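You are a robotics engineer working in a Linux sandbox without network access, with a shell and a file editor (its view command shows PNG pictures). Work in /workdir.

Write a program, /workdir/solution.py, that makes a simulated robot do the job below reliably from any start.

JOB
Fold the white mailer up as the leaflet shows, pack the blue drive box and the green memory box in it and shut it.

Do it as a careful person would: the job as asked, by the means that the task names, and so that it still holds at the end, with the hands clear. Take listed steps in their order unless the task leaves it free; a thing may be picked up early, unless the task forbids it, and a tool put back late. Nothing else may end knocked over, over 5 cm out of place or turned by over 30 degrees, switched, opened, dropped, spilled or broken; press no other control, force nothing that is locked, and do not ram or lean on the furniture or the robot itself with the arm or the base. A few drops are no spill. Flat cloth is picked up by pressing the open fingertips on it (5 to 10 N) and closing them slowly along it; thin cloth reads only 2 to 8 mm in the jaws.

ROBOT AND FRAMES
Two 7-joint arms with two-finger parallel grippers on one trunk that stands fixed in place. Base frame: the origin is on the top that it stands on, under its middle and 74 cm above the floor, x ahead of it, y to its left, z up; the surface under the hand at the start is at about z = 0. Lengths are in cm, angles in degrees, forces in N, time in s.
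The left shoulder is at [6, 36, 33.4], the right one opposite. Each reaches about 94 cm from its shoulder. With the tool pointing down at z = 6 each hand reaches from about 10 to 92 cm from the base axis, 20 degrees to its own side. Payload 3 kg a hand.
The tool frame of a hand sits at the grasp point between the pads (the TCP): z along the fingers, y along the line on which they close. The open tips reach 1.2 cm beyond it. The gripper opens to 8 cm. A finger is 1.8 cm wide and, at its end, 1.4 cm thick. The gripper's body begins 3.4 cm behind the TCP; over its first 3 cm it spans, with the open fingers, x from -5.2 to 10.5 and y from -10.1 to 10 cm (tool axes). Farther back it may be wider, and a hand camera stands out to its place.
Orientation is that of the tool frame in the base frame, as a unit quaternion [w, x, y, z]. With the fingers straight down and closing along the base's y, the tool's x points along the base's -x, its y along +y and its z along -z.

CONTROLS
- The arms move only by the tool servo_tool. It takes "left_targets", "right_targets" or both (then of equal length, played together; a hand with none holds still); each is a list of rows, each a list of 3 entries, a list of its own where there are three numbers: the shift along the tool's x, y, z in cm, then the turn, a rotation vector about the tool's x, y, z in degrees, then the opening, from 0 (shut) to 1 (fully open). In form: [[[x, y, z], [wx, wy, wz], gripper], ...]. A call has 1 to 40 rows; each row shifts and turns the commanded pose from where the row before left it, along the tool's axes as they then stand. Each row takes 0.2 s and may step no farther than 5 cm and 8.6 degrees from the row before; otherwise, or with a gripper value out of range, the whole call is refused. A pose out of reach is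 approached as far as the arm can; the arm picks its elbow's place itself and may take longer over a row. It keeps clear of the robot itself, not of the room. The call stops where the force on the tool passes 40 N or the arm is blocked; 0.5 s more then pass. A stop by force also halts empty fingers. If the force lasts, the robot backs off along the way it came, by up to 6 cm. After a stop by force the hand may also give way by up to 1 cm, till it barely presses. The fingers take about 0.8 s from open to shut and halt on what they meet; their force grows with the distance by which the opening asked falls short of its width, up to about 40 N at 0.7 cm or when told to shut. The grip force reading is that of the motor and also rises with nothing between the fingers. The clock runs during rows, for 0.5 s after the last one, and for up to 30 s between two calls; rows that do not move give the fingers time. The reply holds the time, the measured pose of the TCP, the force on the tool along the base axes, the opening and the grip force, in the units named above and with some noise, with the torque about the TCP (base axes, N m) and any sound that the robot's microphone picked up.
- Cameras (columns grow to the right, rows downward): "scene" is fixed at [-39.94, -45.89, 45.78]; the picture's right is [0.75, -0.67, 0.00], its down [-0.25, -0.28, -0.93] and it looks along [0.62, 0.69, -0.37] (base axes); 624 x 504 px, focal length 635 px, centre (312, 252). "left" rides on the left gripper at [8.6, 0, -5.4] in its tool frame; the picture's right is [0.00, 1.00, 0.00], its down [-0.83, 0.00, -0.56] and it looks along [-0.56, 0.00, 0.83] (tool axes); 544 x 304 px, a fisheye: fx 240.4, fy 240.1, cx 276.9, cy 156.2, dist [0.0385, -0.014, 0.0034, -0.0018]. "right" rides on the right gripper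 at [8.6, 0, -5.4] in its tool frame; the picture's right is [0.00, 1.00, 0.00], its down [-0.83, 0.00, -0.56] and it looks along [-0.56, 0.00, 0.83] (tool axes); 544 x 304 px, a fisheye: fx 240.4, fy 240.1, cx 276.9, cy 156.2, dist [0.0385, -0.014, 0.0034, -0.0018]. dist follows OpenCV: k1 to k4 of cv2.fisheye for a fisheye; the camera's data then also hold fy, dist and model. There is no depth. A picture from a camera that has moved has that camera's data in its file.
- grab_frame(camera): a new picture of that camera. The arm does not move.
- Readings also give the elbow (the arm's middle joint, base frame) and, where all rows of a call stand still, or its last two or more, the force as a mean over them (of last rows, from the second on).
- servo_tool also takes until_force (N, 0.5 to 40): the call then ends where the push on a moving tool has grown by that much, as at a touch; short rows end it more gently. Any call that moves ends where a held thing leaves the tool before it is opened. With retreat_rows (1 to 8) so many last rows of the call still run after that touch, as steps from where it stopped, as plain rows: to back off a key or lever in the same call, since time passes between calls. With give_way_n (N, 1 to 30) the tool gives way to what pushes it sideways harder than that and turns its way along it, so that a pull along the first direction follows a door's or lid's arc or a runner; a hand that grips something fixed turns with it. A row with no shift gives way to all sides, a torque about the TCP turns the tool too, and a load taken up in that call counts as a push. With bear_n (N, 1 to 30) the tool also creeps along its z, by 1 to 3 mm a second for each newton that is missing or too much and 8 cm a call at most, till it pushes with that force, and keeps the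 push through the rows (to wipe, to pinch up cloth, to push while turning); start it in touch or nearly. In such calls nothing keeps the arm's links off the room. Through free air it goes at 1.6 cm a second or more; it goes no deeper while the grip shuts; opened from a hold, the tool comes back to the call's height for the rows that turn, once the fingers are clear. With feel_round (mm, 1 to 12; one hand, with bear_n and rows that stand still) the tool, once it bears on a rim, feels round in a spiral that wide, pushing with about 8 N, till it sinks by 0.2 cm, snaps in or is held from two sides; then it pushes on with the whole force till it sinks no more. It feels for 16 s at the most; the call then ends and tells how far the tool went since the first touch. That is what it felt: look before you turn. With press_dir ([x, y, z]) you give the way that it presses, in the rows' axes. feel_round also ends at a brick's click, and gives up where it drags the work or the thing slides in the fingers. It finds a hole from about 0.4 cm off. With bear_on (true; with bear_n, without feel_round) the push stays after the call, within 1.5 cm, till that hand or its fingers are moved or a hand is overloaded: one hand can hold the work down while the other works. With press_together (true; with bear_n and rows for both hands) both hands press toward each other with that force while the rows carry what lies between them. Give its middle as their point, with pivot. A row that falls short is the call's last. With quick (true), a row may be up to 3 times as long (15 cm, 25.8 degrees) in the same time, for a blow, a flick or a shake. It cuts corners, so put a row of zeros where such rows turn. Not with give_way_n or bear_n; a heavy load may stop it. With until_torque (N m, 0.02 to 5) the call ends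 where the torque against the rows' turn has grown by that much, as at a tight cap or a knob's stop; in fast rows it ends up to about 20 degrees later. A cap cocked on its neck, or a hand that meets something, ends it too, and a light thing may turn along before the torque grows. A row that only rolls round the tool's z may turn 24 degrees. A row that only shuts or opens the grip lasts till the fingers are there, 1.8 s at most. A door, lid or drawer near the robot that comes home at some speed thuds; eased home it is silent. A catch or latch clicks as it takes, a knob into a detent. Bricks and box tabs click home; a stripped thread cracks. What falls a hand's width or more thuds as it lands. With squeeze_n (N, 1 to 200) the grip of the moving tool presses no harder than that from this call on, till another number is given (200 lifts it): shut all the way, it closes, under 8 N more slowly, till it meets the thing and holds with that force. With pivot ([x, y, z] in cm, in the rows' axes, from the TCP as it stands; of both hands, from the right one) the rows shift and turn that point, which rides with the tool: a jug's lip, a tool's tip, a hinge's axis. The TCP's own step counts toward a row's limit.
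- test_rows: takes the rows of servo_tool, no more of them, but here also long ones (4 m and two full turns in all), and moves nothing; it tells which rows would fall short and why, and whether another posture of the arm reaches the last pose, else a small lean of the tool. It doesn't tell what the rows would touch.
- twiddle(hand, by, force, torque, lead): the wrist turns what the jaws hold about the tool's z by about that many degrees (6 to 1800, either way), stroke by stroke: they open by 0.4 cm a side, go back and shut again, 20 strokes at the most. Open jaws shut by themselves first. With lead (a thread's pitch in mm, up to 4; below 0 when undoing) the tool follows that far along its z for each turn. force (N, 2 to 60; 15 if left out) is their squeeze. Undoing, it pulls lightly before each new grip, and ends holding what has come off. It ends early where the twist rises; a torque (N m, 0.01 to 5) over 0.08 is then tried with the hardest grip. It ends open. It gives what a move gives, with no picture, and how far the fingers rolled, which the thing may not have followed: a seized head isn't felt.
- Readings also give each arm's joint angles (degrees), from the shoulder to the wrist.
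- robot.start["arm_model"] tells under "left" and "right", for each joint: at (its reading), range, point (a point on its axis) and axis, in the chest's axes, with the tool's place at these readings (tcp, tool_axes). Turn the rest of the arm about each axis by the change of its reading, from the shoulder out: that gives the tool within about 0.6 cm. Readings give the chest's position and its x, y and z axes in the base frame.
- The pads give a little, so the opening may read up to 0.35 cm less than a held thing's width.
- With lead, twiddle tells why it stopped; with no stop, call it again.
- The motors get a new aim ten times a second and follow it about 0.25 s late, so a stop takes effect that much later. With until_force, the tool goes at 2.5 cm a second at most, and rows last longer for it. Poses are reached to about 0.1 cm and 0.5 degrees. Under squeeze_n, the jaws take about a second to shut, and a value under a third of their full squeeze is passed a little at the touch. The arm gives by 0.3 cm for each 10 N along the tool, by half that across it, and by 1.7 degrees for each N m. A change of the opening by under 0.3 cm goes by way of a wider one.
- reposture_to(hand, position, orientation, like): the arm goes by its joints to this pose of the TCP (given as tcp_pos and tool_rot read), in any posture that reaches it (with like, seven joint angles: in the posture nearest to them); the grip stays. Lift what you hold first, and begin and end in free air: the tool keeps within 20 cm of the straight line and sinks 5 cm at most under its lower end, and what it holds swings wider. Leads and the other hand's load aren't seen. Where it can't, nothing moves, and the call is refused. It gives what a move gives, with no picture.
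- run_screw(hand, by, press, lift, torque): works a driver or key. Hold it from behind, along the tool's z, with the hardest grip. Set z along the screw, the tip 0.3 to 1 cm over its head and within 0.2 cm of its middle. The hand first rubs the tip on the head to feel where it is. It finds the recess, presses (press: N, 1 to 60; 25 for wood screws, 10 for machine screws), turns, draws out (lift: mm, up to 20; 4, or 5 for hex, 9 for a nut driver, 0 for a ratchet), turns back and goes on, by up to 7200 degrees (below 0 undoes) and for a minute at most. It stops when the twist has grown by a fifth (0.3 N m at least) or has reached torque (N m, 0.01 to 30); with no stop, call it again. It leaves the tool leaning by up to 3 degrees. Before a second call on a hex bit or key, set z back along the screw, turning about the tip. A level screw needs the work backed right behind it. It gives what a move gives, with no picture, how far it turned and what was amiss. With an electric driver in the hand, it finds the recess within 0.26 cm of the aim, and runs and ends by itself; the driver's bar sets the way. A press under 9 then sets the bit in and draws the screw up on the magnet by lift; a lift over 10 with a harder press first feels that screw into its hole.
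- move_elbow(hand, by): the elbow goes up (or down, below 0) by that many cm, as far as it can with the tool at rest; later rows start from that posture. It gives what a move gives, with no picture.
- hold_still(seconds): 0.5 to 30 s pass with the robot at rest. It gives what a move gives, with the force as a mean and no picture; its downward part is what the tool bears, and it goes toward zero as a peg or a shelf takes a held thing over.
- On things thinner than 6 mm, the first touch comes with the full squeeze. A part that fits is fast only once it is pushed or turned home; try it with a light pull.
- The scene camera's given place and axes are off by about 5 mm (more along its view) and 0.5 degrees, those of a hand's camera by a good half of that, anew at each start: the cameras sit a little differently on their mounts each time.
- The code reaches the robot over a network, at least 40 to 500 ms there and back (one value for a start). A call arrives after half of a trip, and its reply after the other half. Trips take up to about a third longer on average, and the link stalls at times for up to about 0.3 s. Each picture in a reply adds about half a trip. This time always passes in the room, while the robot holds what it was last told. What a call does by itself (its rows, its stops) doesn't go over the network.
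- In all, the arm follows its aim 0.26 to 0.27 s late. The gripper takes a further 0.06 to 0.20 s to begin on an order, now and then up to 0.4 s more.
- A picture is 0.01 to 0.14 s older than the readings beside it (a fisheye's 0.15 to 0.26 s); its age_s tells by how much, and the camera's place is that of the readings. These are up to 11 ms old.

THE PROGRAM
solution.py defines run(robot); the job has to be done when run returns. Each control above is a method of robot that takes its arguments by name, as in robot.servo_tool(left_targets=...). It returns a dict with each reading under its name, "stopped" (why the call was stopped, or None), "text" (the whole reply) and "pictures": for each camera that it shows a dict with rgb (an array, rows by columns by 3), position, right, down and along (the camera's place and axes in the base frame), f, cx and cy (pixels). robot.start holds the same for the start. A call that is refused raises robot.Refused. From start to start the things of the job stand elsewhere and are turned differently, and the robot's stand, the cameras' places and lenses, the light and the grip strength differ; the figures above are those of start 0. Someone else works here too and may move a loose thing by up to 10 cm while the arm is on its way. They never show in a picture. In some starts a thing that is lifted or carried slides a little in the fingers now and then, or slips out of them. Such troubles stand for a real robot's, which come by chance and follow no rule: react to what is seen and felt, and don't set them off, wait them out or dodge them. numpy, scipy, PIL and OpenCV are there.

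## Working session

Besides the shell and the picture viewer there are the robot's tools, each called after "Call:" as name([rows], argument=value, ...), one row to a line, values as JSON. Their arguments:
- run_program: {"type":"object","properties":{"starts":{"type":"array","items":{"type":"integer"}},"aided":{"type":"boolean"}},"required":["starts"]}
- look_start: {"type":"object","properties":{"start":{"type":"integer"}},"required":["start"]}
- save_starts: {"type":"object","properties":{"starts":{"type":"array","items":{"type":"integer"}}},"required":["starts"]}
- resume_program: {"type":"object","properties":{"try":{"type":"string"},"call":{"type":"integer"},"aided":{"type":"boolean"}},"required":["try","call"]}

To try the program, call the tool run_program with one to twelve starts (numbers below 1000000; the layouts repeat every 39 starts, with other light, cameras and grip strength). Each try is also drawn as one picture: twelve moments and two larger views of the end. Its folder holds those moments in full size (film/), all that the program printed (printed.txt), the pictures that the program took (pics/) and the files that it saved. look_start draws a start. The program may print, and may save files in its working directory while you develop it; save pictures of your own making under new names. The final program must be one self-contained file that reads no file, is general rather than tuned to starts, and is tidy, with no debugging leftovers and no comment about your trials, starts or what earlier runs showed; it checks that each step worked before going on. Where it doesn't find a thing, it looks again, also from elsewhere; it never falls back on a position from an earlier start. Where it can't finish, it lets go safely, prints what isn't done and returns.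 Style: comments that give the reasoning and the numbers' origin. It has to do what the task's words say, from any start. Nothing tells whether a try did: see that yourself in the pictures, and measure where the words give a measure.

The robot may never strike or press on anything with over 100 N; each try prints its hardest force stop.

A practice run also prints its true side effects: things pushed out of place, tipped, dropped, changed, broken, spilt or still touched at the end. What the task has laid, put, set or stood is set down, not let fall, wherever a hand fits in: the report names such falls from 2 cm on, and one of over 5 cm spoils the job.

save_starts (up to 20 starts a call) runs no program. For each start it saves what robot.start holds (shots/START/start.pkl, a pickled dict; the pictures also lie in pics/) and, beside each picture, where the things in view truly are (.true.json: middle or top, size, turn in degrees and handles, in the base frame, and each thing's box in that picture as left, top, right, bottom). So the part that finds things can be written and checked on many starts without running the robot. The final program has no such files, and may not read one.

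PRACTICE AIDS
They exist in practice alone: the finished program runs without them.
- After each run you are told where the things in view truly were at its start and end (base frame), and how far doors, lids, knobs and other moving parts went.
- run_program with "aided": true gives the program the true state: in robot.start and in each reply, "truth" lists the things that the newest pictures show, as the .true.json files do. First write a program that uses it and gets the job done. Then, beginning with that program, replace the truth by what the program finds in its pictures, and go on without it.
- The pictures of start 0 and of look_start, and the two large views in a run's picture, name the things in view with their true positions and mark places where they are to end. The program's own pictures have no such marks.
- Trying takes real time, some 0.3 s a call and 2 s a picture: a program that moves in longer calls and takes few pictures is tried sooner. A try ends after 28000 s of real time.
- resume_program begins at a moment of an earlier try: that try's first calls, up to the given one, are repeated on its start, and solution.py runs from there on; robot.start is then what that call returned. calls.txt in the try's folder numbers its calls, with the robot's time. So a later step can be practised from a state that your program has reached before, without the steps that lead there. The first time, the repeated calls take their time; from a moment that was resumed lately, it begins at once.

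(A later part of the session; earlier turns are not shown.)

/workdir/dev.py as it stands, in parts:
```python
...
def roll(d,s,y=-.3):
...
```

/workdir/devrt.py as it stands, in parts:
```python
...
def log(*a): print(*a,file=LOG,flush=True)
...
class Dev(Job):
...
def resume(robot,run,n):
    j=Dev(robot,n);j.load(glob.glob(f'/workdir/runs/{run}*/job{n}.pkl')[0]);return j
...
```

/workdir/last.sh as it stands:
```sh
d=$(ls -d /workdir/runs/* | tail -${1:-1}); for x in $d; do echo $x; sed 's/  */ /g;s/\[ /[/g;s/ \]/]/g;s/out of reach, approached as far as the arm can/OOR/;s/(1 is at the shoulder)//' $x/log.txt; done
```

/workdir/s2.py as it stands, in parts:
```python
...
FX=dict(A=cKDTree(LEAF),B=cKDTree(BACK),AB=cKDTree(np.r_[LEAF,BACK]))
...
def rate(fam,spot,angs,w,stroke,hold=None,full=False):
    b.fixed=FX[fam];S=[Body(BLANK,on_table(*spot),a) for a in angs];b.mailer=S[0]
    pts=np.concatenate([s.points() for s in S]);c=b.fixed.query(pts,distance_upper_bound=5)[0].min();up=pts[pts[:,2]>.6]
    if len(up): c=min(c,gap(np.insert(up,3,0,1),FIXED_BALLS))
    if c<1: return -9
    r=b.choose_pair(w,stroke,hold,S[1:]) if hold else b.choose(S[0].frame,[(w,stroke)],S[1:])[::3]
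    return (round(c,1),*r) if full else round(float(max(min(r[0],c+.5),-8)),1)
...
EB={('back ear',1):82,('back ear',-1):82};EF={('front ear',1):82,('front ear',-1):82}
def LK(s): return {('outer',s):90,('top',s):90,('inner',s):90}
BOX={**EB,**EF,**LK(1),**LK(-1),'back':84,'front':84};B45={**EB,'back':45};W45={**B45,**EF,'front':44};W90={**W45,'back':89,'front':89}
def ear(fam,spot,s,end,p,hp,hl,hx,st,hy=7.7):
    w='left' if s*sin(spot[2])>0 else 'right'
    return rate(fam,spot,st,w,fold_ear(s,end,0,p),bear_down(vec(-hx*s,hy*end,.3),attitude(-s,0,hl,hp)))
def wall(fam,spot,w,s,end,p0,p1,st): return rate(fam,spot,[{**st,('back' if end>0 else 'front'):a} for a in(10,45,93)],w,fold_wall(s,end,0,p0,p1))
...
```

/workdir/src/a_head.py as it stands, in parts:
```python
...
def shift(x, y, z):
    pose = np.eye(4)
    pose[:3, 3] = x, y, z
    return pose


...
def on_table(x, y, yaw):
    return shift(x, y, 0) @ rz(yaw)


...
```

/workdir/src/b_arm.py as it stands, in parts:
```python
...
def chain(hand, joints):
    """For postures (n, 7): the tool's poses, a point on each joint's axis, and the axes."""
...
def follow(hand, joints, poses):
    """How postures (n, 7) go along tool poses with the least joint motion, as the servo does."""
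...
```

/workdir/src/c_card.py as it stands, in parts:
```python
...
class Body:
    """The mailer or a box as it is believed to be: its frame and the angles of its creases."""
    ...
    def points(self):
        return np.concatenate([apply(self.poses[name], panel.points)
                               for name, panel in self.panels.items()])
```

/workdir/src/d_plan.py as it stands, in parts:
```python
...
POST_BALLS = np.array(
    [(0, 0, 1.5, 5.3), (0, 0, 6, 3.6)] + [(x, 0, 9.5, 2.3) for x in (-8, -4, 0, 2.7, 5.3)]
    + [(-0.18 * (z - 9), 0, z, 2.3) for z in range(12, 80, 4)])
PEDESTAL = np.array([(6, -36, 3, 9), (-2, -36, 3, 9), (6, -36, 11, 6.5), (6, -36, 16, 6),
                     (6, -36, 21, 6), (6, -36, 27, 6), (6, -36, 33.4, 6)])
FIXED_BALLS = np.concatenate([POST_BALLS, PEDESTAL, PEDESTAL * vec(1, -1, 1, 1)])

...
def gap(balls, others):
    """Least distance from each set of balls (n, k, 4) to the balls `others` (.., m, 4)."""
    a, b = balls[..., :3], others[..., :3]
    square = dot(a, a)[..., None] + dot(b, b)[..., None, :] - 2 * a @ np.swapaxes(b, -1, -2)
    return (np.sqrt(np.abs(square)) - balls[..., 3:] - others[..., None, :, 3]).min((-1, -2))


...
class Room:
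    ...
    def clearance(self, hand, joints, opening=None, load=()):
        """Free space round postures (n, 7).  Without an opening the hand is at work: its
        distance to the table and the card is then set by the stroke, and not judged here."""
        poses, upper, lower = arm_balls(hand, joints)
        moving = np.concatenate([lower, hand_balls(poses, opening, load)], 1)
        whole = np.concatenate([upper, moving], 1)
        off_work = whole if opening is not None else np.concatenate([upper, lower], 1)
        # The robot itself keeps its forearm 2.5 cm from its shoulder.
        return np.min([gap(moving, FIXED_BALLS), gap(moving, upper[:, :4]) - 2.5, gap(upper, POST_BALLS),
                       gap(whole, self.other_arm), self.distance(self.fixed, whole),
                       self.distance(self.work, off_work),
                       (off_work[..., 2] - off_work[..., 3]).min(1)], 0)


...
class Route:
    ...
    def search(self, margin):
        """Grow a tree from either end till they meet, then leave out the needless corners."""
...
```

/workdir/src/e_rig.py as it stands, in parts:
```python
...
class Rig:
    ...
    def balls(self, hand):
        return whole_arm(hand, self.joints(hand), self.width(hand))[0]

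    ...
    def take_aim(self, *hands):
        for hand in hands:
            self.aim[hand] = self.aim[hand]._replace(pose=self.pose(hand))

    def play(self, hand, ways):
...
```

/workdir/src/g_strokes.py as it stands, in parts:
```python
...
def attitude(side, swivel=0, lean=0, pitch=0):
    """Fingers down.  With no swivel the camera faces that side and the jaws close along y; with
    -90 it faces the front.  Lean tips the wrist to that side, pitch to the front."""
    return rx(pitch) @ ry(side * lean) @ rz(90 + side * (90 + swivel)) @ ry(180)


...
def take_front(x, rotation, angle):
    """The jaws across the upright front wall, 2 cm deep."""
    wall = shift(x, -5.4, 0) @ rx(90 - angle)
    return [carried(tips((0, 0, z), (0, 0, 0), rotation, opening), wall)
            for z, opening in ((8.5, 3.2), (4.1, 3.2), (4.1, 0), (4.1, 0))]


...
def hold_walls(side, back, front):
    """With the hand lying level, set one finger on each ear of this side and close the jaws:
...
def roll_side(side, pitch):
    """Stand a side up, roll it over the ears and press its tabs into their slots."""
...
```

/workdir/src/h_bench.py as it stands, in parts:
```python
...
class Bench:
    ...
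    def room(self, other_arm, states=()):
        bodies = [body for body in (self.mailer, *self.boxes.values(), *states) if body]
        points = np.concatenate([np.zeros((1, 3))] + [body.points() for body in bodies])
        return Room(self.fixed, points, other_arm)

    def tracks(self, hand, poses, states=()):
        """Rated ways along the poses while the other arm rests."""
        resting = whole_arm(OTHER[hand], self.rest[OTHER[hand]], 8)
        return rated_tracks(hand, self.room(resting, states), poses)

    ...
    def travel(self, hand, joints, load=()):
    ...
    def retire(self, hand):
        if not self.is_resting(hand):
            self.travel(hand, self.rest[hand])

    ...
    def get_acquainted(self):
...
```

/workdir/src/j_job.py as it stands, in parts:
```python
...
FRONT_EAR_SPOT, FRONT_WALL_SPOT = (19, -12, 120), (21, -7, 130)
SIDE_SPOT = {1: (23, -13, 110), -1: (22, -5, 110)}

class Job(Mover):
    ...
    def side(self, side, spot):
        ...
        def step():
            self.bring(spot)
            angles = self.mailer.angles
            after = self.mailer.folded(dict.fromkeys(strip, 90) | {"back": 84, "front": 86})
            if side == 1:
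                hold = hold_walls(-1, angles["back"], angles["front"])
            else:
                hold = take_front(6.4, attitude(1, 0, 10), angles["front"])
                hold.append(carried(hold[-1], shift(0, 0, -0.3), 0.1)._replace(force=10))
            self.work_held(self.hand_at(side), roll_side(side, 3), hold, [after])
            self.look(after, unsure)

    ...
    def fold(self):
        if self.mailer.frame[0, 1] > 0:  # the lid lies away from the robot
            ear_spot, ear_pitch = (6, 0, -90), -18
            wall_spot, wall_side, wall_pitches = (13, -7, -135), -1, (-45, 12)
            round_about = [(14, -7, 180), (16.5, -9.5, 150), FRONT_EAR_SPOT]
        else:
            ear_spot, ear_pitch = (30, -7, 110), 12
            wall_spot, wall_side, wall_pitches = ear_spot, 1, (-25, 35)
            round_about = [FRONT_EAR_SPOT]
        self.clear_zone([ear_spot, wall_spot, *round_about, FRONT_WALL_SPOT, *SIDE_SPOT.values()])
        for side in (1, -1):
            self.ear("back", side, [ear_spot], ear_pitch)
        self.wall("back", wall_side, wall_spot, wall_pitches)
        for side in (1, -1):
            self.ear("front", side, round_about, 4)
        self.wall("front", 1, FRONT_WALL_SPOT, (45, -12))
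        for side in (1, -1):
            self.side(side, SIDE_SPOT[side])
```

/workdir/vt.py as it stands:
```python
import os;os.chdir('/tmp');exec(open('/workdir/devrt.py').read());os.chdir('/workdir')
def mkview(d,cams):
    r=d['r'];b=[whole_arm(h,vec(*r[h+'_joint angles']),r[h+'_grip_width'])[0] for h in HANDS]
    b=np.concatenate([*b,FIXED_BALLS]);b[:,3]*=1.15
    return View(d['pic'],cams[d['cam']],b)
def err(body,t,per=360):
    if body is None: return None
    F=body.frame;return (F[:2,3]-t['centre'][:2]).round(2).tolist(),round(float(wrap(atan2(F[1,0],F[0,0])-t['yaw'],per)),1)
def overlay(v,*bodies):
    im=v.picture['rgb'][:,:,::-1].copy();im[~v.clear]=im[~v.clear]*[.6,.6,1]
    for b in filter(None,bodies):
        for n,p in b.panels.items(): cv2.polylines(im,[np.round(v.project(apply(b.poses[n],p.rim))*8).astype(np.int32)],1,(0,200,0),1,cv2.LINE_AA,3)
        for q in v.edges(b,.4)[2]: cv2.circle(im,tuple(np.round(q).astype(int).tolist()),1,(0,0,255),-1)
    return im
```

```bash
cd /workdir; python3 - <<'E'
p='src/d_plan.py';s=open(p).read()
s=s.replace("""        # The robot itself keeps its forearm 2.5 cm from its shoulder.
        return np.min([gap(moving, FIXED_BALLS), gap(moving, upper[:, :4]) - 2.5, gap(upper, POST_BALLS),
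""","""        # The robot refuses to bring a forearm nearer than 2.5 cm to its shoulder.
        return np.min([3 * (gap(moving, upper[:, :4]) - 2.7),
                       gap(moving, FIXED_BALLS), gap(upper, POST_BALLS),
""")
open(p,'w').write(s)
E
cat > /tmp/p.py <<'E'
import sys;sys.path.insert(0,'/workdir')
from s2 import *
search('side-1',lambda x,y,w,l:rate('AB',(x,y,w),[{**W90,**LK(1)},BOX],'right',roll_side(-1,3),take_front(6.4,attitude(1,0,l),86)),(20,22,24),(-4,2,8),(70,85,100,115),(10,18))
search('Bear',lambda x,y,w,p:min(ear('B',(x,y,w),s,1,p,p,6,6,[{},EB]) for s in(1,-1)),(28,31),(-7,-3,0),(90,100,110),(6,14))
E
python3 /tmp/p.py
cat > solution.py <<'E'
exec(open('/workdir/devrt.py').read())
@guard
def run(robot):
    j=Dev(robot);j.get_acquainted();j.fold()
E
```

```text
side-1 9s (2.4,20,8,100,18) (2.4,22,8,100,18) (2.4,24,8,100,18) (2.2,20,2,115,18) (1.7,20,2,115,10) (1.7,20,8,100,10)
Bear 6s (2.9,31,-3,110,14) (2.8,31,0,90,14) (2.7,31,-3,100,14) (2.7,31,0,90,6) (2.7,31,0,100,14) (2.7,31,0,110,14)
```

```bash
cd /workdir; sed -i 's/-1: (22, -5, 110)/-1: (21, 5, 108)/;s/take_front(6.4, attitude(1, 0, 10)/take_front(6.2, attitude(1, 0, 17)/;s/(30, -7, 110), 12/(30, -3, 110), 14/' src/j_job.py; cat > /tmp/p.py <<'E'
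import sys;sys.path.insert(0,'/workdir')
from s2 import *
print(rate('AB',(21,5,108),[{**W90,**LK(1)},BOX],'right',roll_side(-1,3),take_front(6.2,attitude(1,0,17),86)),wall('B',(30,-3,110),'left',1,1,-25,35,EB),[ear('B',(30,-3,110),s,1,14,14,6,6,[{},EB]) for s in(1,-1)])
E
python3 /tmp/p.py
```

```text
2.2 1.9 [2.9, 2.9]
```

Call:
run_program(starts=[10,8], aided=true)

```text
start 10: the program ran to its end; ended at 325 s after 128 calls; force stops 1, the hardest at 40 N; side effects: mailer flap is still touched; mailer left dust is still touched; picture: runs/077_start10/film.png
truly, at the start (base frame, cm): white mailer middle [21.1, -2.2, 0.2], turned 90.0 degrees; blue drive box middle [30.6, -29.8, 0.8], turned -65.0 degrees; white mailer inside top [20.7, -2.2, 0.3], turned 90.0 degrees; green memory box middle [29.6, 29.7, 0.8], turned 146.0 degrees
truly, at the end (base frame, cm): white mailer middle [20.6, -10.5, 0.2], turned 118.0 degrees; blue drive box middle [33.0, -47.0, 0.8], turned 180.0 degrees; white mailer inside top [20.2, -10.7, 0.3], turned 118.0 degrees; green memory box middle [29.6, 29.7, 0.8], turned 146.0 degrees; white mailer tuck flap middle [4.1, -19.4, 13.6], turned to -0.1 degrees (shut 90.0, open 0.0); white mailer lid middle [8.9, -16.8, 8.1], turned to 1.0 degrees (shut 90.0, open 0.0); white mailer left lid wing middle [13.6, -25.5, 8.1], turned to 1.1 degrees (shut 90.0, open 0.0); white mailer left back ear middle [19.8, -21.1, 3.8], turned to 79.5 degrees (shut 90.0, open 0.0); white mailer back wall middle [14.0, -14.1, 2.2], turned to 44.6 degrees (shut 90.0, open 0.0); white mailer right lid wing middle [4.2, -8.2, 8.1], turned to 0.1 degrees (shut 90.0, open 0.0); white mailer right back ear middle [11.3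, -5.5, 3.8], turned to 81.1 degrees (shut 90.0, open 0.0); white mailer left outer wall middle [26.2, -20.9, 0.2], turned to 0.1 degrees (shut 90.0, open 0.0); white mailer left wall top middle [27.8, -23.8, 0.2], turned to -0.0 degrees (shut 90.0, open 0.0); white mailer front wall middle [27.9, -6.6, 0.2], turned to 0.7 degrees (shut 90.0, open 0.0); white mailer left front ear middle [33.0, -16.2, 0.2], turned to 0.2 degrees (shut 90.0, open 0.0); white mailer left inner wall middle [29.3, -26.6, 0.2], turned to -0.0 degrees (shut 90.0, open 0.0)
truly, parts that move: white mailer left inner wall turns from 90 (shut) to 0 (open) degrees: 0 at the start, 0 to 0 on the way, -0 at the end; white mailer right inner wall turns from 90 (shut) to 0 (open) degrees: 0 at the start, 0 to 0 on the way, 0 at the end; white mailer right wall top turns from 90 (shut) to 0 (open) degrees: 0 at the start, 0 to 0 on the way, 0 at the end; white mailer right outer wall turns from 90 (shut) to 0 (open) degrees: -0 at the start, -0 to 0.2 on the way, 0.2 at the end; white mailer right back ear turns from 90 (shut) to 0 (open) degrees: 0 at the start, -0.1 to 143.2 on the way, 81.1 at the end; white mailer right front ear turns from 90 (shut) to 0 (open) degrees: -0 at the start, -0 to 0.1 on the way, 0 at the end; white mailer right lid wing turns from 90 (shut) to 0 (open) degrees: 0 at the start, 0 to 0.1 on the way, 0.1 at the end; white mailer back wall turns from 90 (shut) to 0 (open) degrees: -0 at the start, -0 to 87.2 on the way, 44.6 at the end

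start 8: the program ran to its end; ended at 394 s after 178 calls; force stops 1, the hardest at 54 N; side effects: mailer right front ear is still touched; mailer flap is still touched; mailer right dust is still touched; drive box was dropped, not set down; picture: runs/077_start8/film.png
truly, at the start (base frame, cm): white mailer middle [8.9, -17.5, 0.2], turned -74.0 degrees; blue drive box middle [20.0, 11.1, 0.8], turned -78.0 degrees; white mailer inside top [9.3, -17.3, 0.3], turned -74.0 degrees; green memory box middle [34.5, -42.1, 0.8], turned -82.0 degrees; mailer leaflet middle [48.9, -5.1, 13.3], turned -70.0 degrees; mug middle [63.0, -65.0, 4.8], turned -50.0 degrees; insulating tape middle [66.0, -51.0, 1.0], turned -90.0 degrees; white mailer right lid wing middle [27.5, -22.4, 0.2], turned to 0.0 degrees (shut 90.0, open 0.0); white mailer right inner wall middle [13.8, -35.1, 0.2], turned to 0.0 degrees (shut 90.0, open 0.0); white mailer right back ear middle [19.7, -25.7, 0.2], turned to 0.0 degrees (shut 90.0, open 0.0); white mailer right wall top middle [13.0, -32.0, 0.2], turned to 0.0 degrees (shut 90.0, open 0.0); white mailer tuck flap middle [32.3, -10.9, 0.2], turned to -0.0 degrees (shut 90.0, open 0.0); white mailer right outer wall middle [12.1, -28.8, 0.2], turned to -0.0 degrees (shut 90.0, open 0.0)
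truly, at the end (base frame, cm): white mailer middle [17.5, -7.2, 4.8], turned -172.0 degrees; blue drive box middle [49.6, 35.7, 0.8], turned -130.0 degrees; white mailer inside top [17.6, -7.6, 5.0], turned -172.0 degrees; green memory box middle [34.5, -42.1, 0.8], turned -82.0 degrees; white mailer tuck flap middle [21.3, -29.0, 7.5], turned to 8.1 degrees (shut 90.0, open 0.0); white mailer right back ear middle [10.1, -17.4, 7.6], turned to 72.0 degrees (shut 90.0, open 0.0); white mailer lid middle [19.5, -22.2, 4.1], turned to 58.0 degrees (shut 90.0, open 0.0); white mailer left back ear middle [27.5, -14.9, 3.6], turned to 83.0 degrees (shut 90.0, open 0.0); white mailer back wall middle [18.4, -15.1, 3.6], turned to -38.2 degrees (shut 90.0, open 0.0); white mailer right lid wing middle [10.1, -23.5, 6.6], turned to 7.8 degrees (shut 90.0, open 0.0); white mailer left lid wing middle [29.0, -20.8, 2.0], turned to 1.3 degrees (shut 90.0, open 0.0); white mailer right outer wall middle [6.1, -8.9, 7.4], turned to -0.7 degrees (shut 90.0, open 0.0); white mailer left outer wall middle [28.9, -5.6, 2.2], turned to 0.7 degrees (shut 90.0, open 0.0); white mailer right wall top middle [3.0, -9.4, 8.1], turned to -0.0 degrees (shut 90.0, open 0.0); white mailer left wall top middle [32.1, -5.1, 1.5], turned to 1.2 degrees (shut 90.0, open 0.0); white mailer front wall middle [16.2, 0.9, 4.2], turned to -0.9 degrees (shut 90.0, open 0.0)
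truly, parts that move: white mailer right lid wing turns from 90 (shut) to 0 (open) degrees: 0 at the start, -4.4 to 7.8 on the way, 7.8 at the end; white mailer right inner wall turns from 90 (shut) to 0 (open) degrees: 0 at the start, 0 to 0 on the way, -0 at the end; white mailer right back ear turns from 90 (shut) to 0 (open) degrees: 0 at the start, 0 to 143.8 on the way, 72 at the end; white mailer right wall top turns from 90 (shut) to 0 (open) degrees: 0 at the start, 0 to 0 on the way, -0 at the end; white mailer tuck flap turns from 90 (shut) to 0 (open) degrees: -0 at the start, -0 to 21 on the way, 8.1 at the end; white mailer right outer wall turns from 90 (shut) to 0 (open) degrees: -0 at the start, -0.7 to 0.1 on the way, -0.7 at the end; white mailer left lid wing turns from 90 (shut) to 0 (open) degrees: 0 at the start, 0 to 1.8 on the way, 1.3 at the end; white mailer left back ear turns from 90 (shut) to 0 (open) degrees: 0 at the start, 0 to 145.4 on the way, 83 at the end
```

```bash
cd /workdir; ./last.sh 2 | grep -v posture | cut -c1-260
```

```text
/workdir/runs/077_start10
35 t69 left 2.3 l5:-0.12 see [17.3 -1.8 108.6] | true [0.1 -0. 0.4] 
40 t86 left 2.9 l10:0.00 see [28.8 -2.6 110.5] | true [-0.1 0. 0.5] 
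 44>> stopped in row 4 (left hand): the force on the tool passed its limit at 40 N (the readings are from after the stop); the commanded
! moving the mailer: stopped in row 4 (left hand): the force on the tool passed its limit at 40 N (the readings are from after the stop); the commanded pose is now the measured one
48 t100 left 2.9 l10:0.19 see [30.3 -3. 109.9] | true [0.1 -0.1 0.1] 
62 t139 pair 2.9 r21:0.25 l6:0.00 l15:0.09 see [30.4 -2.9 111.] rbe83 | true [0. 0.1 0.] 
81 t183 pair 2.9 l21:0.33 r6:-0.08 r15:0.00 see [30.2 -2.9 110.5] lbe82 | true [-0. -0. 0.5] 
87 t207 left 2.6 see [30.2 -2.8 110.8] B44 | true [-0.1 0. 0.2] 
92 t221 left 2.9 see [20.5 -10.7 118.2] B47 | true [0.1 -0.1 -0.2] 
96 t233 left 2.9 see [20.7 -10.3 118.2] | true [0. -0.1 -0.2] 
100 t244 left 2.9 see [20.9 -10.8 117.6] | true [0.1 -0. 0.4] 
104 t256 left 2.9 see [20.5 -10.4 119.2] | true [0. -0. -0.2] 
108 t267 left 2.9 see [20.7 -10.4 118.3] | true [-0.1 -0.1 -0.3] 
112 t279 left 2.9 see [20.4 -10.4 119.1] | true [-0. -0.1 -0.1] 
116 t290 left 2.9 see [20.4 -10.5 118.7] | true [0. -0. 0.3] 
120 t302 left 2.9 see [20.5 -10.7 118.] | true [-0. -0.1 0.] 
124 t313 left 2.9 see [20.6 -10.5 118.2] | true [0. -0.1 -0.2] 
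128 t325 left 2.9 see [20.5 -10.5 118.3] | true [-0. -0.1 -0.3] 
CRASH Unfinished('moving the mailer') [('ear', 46), ('attempt', 16), ('step', 39), ('bring', 29), ('attempt', 22)]
/workdir/runs/077_start8
 REFUSED it found no way there; nothing moved left [86.8, 21.4, -36.6, 148.6, -137.2, -18.6, -67.7] [20.0, -15.0, 22.0, 160.0, -25.0, -10.0, -104.0] [-15.6, -29.8, 3.2, 141.1, -5.9, 102.0, -12.8]
! setting the blue box aside: it found no way there; nothing moved
 REFUSED it found no way there; nothing moved left [15.8, -3.2, -1.0, 167.2, 43.3, -20.0, -9.0] [20.0, 9.0, 2.0, 166.0, -3.0, 5.0, -65.0] [-15.8, -30.0, 3.3, 141.2, -5.9, 101.9, -12.9]
! setting the blue box aside: it found no way there; nothing moved
74 t127 left 3.0 l10:0.27 see [7.4 -2.3 -57.9] | true [-0. 0.1 -0.1] 
82 t153 right 1.1 r5:0.00 see [8.1 -8. -84.6] | true [-0.2 0.1 -0.4] 
91 t174 left 2.4 l5:-0.14 see [8.1 -9.1 -89.7] | true [-0.2 0. -0.3] 
98 t191 left 3.0 l10:0.33 see [5.8 -0.8 -82.6] | true [-0. 0.1 0.6] 
105 t208 left 2.4 l5:-0.07 see [5.9 -2.2 -88.8] | true [-0.1 -0.1 -0.2] 
111 t223 left 3.0 l10:0.13 see [5.8 -0.5 -86.7] | true [-0.1 0.1 -0.3] 
127 t266 pair 1.4 l21:0.29 r6:0.00 r15:0.18 see [5.9 -0.7 -86.2] rbe83 | true [-0.3 0.1 0.2] 
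145 t314 pair 0.5 r21:0.24 l6:0.07 l15:-0.17 see [5.8 -0.5 -86.1] lbe85 | true [0. 0.1 0.1] 
151 t334 right 2.8 see [12.7 -7.2 -135.1] | true [-0.5 0.1 0.1] 
158 t360 left 2.1 see [12.6 -7. -135.] B43 | true [-0.2 0. 0.] 
 161>> stopped in row 26 (left hand): the force on the tool passed its limit at 54 N (the readings are from after the stop); the commande
! moving the mailer: stopped in row 26 (left hand): the force on the tool passed its limit at 54 N (the readings are from after the stop); the commanded pose is now the measured one
170 t385 left 2.8 see [12.6 -7. -135.] | true [-3.3 3.7 -37.] rw7 rbe72 T8 L59 B-39 rfe-23
! folding a front ear: the mailer does not look as it should
176 t394 see [12.6 -7. -135.] | true [-3.3 3.7 -37.] rw8 rbe72 T8 L58 B-38 rfe-23
CRASH Mishap('the mailer does not look as it should') [('ear', 46), ('attempt', 20), ('<lambda>', 47), ('look', 47), ('look', 188)]
```

```bash
cd /workdir; cat mont.py; ls runs/077_start8 runs/077_start8/film | tr '\n' ' '; python3 -c "
import cv2,glob,numpy as np
a=[cv2.imread(sorted(glob.glob(f'runs/077_start{s}/film/[01]*'))[-1])[:,72:568] for s in(10,8)]
cv2.imwrite('/tmp/o.png',cv2.resize(np.hstack(a),None,fx=1.3,fy=1.3))"
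```

```text
import sys,cv2,numpy as np
def mont(files,cols,out,w=None,labels=None):
    ims=[cv2.imread(f) if isinstance(f,str) else f for f in files]
    if w: ims=[cv2.resize(i,(w,int(i.shape[0]*w/i.shape[1])),interpolation=cv2.INTER_AREA if w<i.shape[1] else cv2.INTER_CUBIC) for i in ims]
    H=max(i.shape[0] for i in ims);W=max(i.shape[1] for i in ims)
    rows=(len(ims)+cols-1)//cols
    M=np.zeros((rows*H,cols*W,3),np.uint8)
    for k,i in enumerate(ims):
        i=i.copy()
        l=labels[k] if labels else (files[k][-24:] if isinstance(files[k],str) else str(k))
        cv2.putText(i,l,(3,14),0,0.45,(0,255,255),1)
        M[k//cols*H:k//cols*H+i.shape[0],k%cols*W:k%cols*W+i.shape[1]]=i
    cv2.imwrite(out,M)
if __name__=='__main__':
    mont(sys.argv[4:],int(sys.argv[2]),sys.argv[1],int(sys.argv[3]) or None)
runs/077_start8: calls.txt film film.png job105.pkl job111.pkl job127.pkl job145.pkl job151.pkl job158.pkl job74.pkl job82.pkl job91.pkl job98.pkl log.txt pic005.pkl pic007.pkl pic009.pkl pic011.pkl pic013.pkl pic015.pkl pic020.pkl pic026.pkl pic028.pkl pic030.pkl pic032.pkl pic034.pkl pic036.pkl pic038.pkl pic044.pkl pic053.pkl pic055.pkl pic057.pkl pic059.pkl pic061.pkl pic063.pkl pic065.pkl pic074.pkl pic082.pkl pic091.pkl pic098.pkl pic105.pkl pic111.pkl pic127.pkl pic145.pkl pic151.pkl pic158.pkl pic166.pkl pic168.pkl pic170.pkl pic172.pkl pic174.pkl pic176.pkl pics printed.txt solution.py states.pkl  runs/077_start8/film: 00_0s.png 01_23s.png 02_42s.png 03_67s.png 04_85s.png 05_114s.png 06_140s.png 07_178s.png 08_213s.png 09_274s.png 10_331s.png 11_394s.png 
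```

View /tmp/o.png

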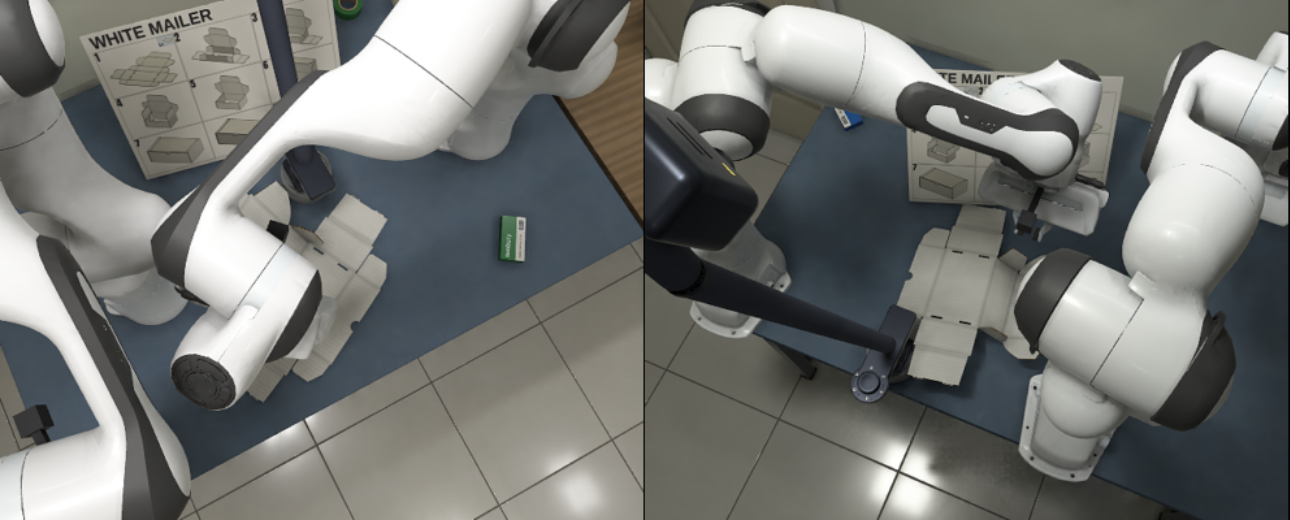

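```bash
cd /workdir; cat > solution.py <<'E'
exec(open('/workdir/devrt.py').read())
@guard
def run(robot):
    j=resume(robot,'071_start8',95);rig=j.rig;h='right'
    def T(q):
        p=chain(h,q)[0][0]
        try: r=robot.reposture_to(hand=h,position=p[:3,3].tolist(),orientation=np.roll(Rotation.from_matrix(p[:3,:3]).as_quat(),1).tolist(),like=q.tolist());rig.reading=r;return not r['stopped']
        except robot.Refused as e: return False
    for k in HANDS: j.retire(k)
    rig.play(h,[rig.aim[h]._replace(opening=0)])
    for c,az,zs in(((6,36),-60,(6,11,16,21,26)),((6,36),-25,(11,)),((0,0),30,(3,7,10,14,20,30,45,60)),((0,0),70,(3,10,))):
        o=[]
        for z in zs:
            best=None
            for tilt,sw in product((80,60) if z>8 else (50,),(0,90,180,270)):
                P=[shift(*c,z)@rz(az)@shift(r,0,0)@ry(tilt)@rz(sw)@ry(180)@shift(0,0,-TIP) for r in np.arange(20,2,-.5)]
                tr,ra=j.tracks(h,P[:8]);ra=np.minimum(ra,j.room(rig.balls('left')).clearance(h,tr[:,0],0)) if len(ra) else ra
                if len(ra) and(best is None or ra.max()>best[0]+.5): best=(ra.max(),tr[ra.argmax(),0],P,tilt,sw)
            if best is None or best[0]<0: o.append(f'z{z}:-');continue
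            try: j.travel(h,best[1])
            except Mishap: o.append(f'z{z}:x');continue
            Q=follow(h,[best[1]],best[2])[0];k=0
            while k+1<len(Q) and T(Q[k+1]): k+=1
            o.append(f'z{z}:{20-k/2}({best[3]},{best[4]})');T(Q[0]);rig.take_aim(h)
        log(c,az,*o)
E
```

```text
(no output)
```

Call:
resume_program(try="071_start8", call=95)

```text
start 8: the program ran to its end; ended at 575 s after 405 calls; force stops 0; side effects: none; picture: runs/078_start8/film.png
truly, at the start (base frame, cm): white mailer middle [8.9, -17.5, 0.2], turned -74.0 degrees; blue drive box middle [20.0, 11.1, 0.8], turned -78.0 degrees; white mailer inside top [9.3, -17.3, 0.3], turned -74.0 degrees; green memory box middle [34.5, -42.1, 0.8], turned -82.0 degrees; mailer leaflet middle [48.9, -5.1, 13.3], turned -70.0 degrees; mug middle [63.0, -65.0, 4.8], turned -50.0 degrees; insulating tape middle [66.0, -51.0, 1.0], turned -90.0 degrees; white mailer right lid wing middle [27.5, -22.4, 0.2], turned to 0.0 degrees (shut 90.0, open 0.0); white mailer right inner wall middle [13.8, -35.1, 0.2], turned to 0.0 degrees (shut 90.0, open 0.0); white mailer right back ear middle [19.7, -25.7, 0.2], turned to 0.0 degrees (shut 90.0, open 0.0); white mailer right wall top middle [13.0, -32.0, 0.2], turned to 0.0 degrees (shut 90.0, open 0.0); white mailer tuck flap middle [32.3, -10.9, 0.2], turned to -0.0 degrees (shut 90.0, open 0.0); white mailer right outer wall middle [12.1, -28.8, 0.2], turned to -0.0 degrees (shut 90.0, open 0.0)
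truly, at the end (base frame, cm): white mailer middle [6.5, 0.1, 0.2], turned -88.0 degrees; blue drive box middle [31.7, 21.2, 0.8], turned -45.0 degrees; white mailer inside top [6.9, 0.1, 0.3], turned -88.0 degrees; green memory box middle [34.5, -42.1, 0.8], turned -82.0 degrees
truly, parts that move: white mailer right lid wing turns from 90 (shut) to 0 (open) degrees: 0 at the start, 0 to 0.2 on the way, 0.2 at the end; white mailer right inner wall turns from 90 (shut) to 0 (open) degrees: 0 at the start, 0 to 0 on the way, 0 at the end; white mailer right back ear turns from 90 (shut) to 0 (open) degrees: 0 at the start, 0 to 0.1 on the way, 0.1 at the end; white mailer right wall top turns from 90 (shut) to 0 (open) degrees: 0 at the start, 0 to 0 on the way, 0 at the end; white mailer tuck flap turns from 90 (shut) to 0 (open) degrees: -0 at the start, -0 to 0.3 on the way, 0.3 at the end; white mailer right outer wall turns from 90 (shut) to 0 (open) degrees: -0 at the start, -0 to -0 on the way, 0 at the end; white mailer back wall turns from 90 (shut) to 0 (open) degrees: -0 at the start, -0 to -0 on the way, -0 at the end; white mailer lid turns from 90 (shut) to 0 (open) degrees: 0 at the start, 0 to 0 on the way, 0 at the end
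```

```bash
cd /workdir; ./last.sh | grep -v posture| cut -c1-260
```

```text
/workdir/runs/078_start8
(6, 36) -60 z6:11.5(50,0) z11:11.0(80,0) z16:10.5(80,0) z21:9.5(80,0) z26:10.5(80,0)
(6, 36) -25 z11:-
(0, 0) 30 z3:6.0(50,0) z7:4.0(50,0) z10:3.5(80,0) z14:2.5(80,0) z20:2.5(80,0) z30:2.5(80,0) z45:2.5(80,0) z60:2.5(80,0)
(0, 0) 70 z3:- z10:-
```

```bash
cd /workdir; python3 - <<'E'
p='src/d_plan.py';s=open(p).read()
a=s.index('PEDESTAL = ');b=s.index('FIXED_BALLS = ')
s=s[:a]+"PEDESTAL = np.array([(6, -36, z, 10.3 if z < 20 else 6) for z in (2, 7.5, 13, 23, 28, 33.4)])\n"+s[b:]
open(p,'w').write(s)
E
cat > /tmp/p.py <<'E'
import sys;sys.path.insert(0,'/workdir')
from s2 import *
def cl(spot,a):
    pts=Body(BLANK,on_table(*spot),a).points();c=FX['A'].query(pts,distance_upper_bound=5)[0].min();up=pts[pts[:,2]>.6]
    return round(float(min(c,gap(np.insert(up,3,0,1),FIXED_BALLS))),1)
for w in(-150,-165,180,165,150,135,120):
    print(w,sorted([(cl((x,y,w),B45),x,y) for x in range(10,24) for y in range(-12,3)])[::-1][:4])
for s in(1,-1):
    print('A ear',s,ear('A',(6,0,-90),s,1,-18,-18,6,6,[{},EB]),'B',ear('B',(30,-3,110),s,1,14,14,6,6,[{},EB]))
print(wall('A',(13,-7,-135),'left',-1,1,-45,12,EB),wall('B',(30,-3,110),'left',1,1,-25,35,EB),wall('AB',(21,-7,130),'left',1,-1,45,-12,{**B45,**EF}))
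print(rate('AB',(23,-13,110),[W45,W90,{**W90,**LK(1)}],'left',roll_side(1,3),hold_walls(-1,45,44)),rate('AB',(21,5,108),[{**W90,**LK(1)},BOX],'right',roll_side(-1,3),take_front(6.2,attitude(1,0,17),86)))
for s in(1,-1): search('Fear',lambda x,y,w,p:ear('AB',(x,y,w),s,-1,p,p,6,6,[B45,{**B45,**EF}]),(17,19,21),(-11,-9,-7),(110,120,130),(-4,4))
E
python3 /tmp/p.py
```

```text
-150 [(4.0, 10, -2), (3.7, 11, -3), (3.6, 10, -3), (3.4, 11, -2)]
-165 [(2.8, 12, -3), (2.5, 12, -2), (2.5, 11, -3), (2.2, 13, -4)]
180 [(1.6, 14, -4), (1.5, 13, -3), (1.4, 13, -4), (1.3, 12, -4)]
165 [(1.8, 15, -4), (1.6, 15, -5), (1.3, 16, -4), (1.3, 16, -5)]
150 [(2.5, 17, -4), (2.0, 17, -3), (1.8, 16, -4), (1.7, 18, -4)]
135 [(2.2, 20, -5), (2.0, 21, -6), (1.9, 21, -5), (1.9, 20, -6)]
120 [(1.8, 22, -8), (1.7, 23, -8), (1.7, 21, -8), (1.4, 23, -9)]
A ear 1 1.3 B 2.9
A ear -1 1.3 B 2.9
2.1 1.9 1.6
-9 2.2
Fear 0s (1.6,21,-7,130,-4) (1.3,19,-7,130,4) (0.4,21,-7,130,4) (-0.0,19,-7,130,-4) (-9,17,-11,110,-4) (-9,17,-11,110,4)
Fear 0s (1.3,19,-7,130,-4) (-0.0,19,-7,130,4) (-0.5,21,-7,130,-4) (-1.6,21,-7,130,4) (-9,17,-11,110,-4) (-9,17,-11,110,4)
```

```bash
cd /workdir; cat > /tmp/p.py <<'E'
import sys;sys.path.insert(0,'/workdir')
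from s2 import *
for fam in 'AB':
  search('side+1'+fam,lambda x,y,w:rate(fam,(x,y,w),[W45,W90,{**W90,**LK(1)}],'left',roll_side(1,3),hold_walls(-1,45,44)),(19,21,23,25,27),(-12,-10,-8,-5,0),(90,100,110,120,130),top=14)
for s in(1,-1): search('Fear',lambda x,y,w,p:ear('A',(x,y,w),s,-1,p,p,6,6,[B45,{**B45,**EF}]),(17,18,19,20,21,22),(-8,-6,-4),(120,130,140,150),(-12,-6,0,6),top=10)
E
python3 /tmp/p.py
```

```text
side+1A 4s (1.4,25,-10,110) (1.2,27,-12,100) (1.1,27,-8,100) (0.7,27,-10,110) (0.6,27,-10,100) (0.6,27,-8,110) (0.2,27,-5,100) (0.1,25,-5,90) (-0.1,23,-8,120) (-0.2,27,-5,110) (-1.0,25,-8,120) (-1.1,21,-8,120) (-1.1,27,-12,90) (-1.4,25,0,90)
side+1B 4s (2.7,27,-12,100) (2.7,27,-10,100) (2.6,27,-10,130) (2.4,27,-8,100) (2.2,27,-10,110) (2.1,27,-12,110) (2.1,27,-10,120) (1.5,25,-10,120) (1.4,25,-10,110) (1.3,27,-8,130) (1.2,25,-8,120) (1.2,27,-8,120) (0.9,27,-5,90) (0.8,27,-10,90)
Fear 8s (2.3,22,-8,120,-12) (2.2,21,-8,120,-12) (2.2,21,-8,120,-6) (1.8,22,-8,120,-6) (1.7,22,-6,130,-12) (1.6,20,-8,120,-6) (1.6,20,-8,120,0) (1.6,20,-6,130,0) (1.6,21,-8,120,0) (1.6,21,-6,130,-6)
Fear 13s (1.9,19,-6,130,-12) (1.9,21,-8,120,-12) (1.7,17,-6,130,0) (1.7,18,-6,130,-6) (1.6,18,-6,130,-12) (1.6,20,-8,120,-12) (1.6,20,-8,120,-6) (1.6,20,-6,130,-12) (1.5,18,-6,140,-12) (1.4,19,-6,130,-6)
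```

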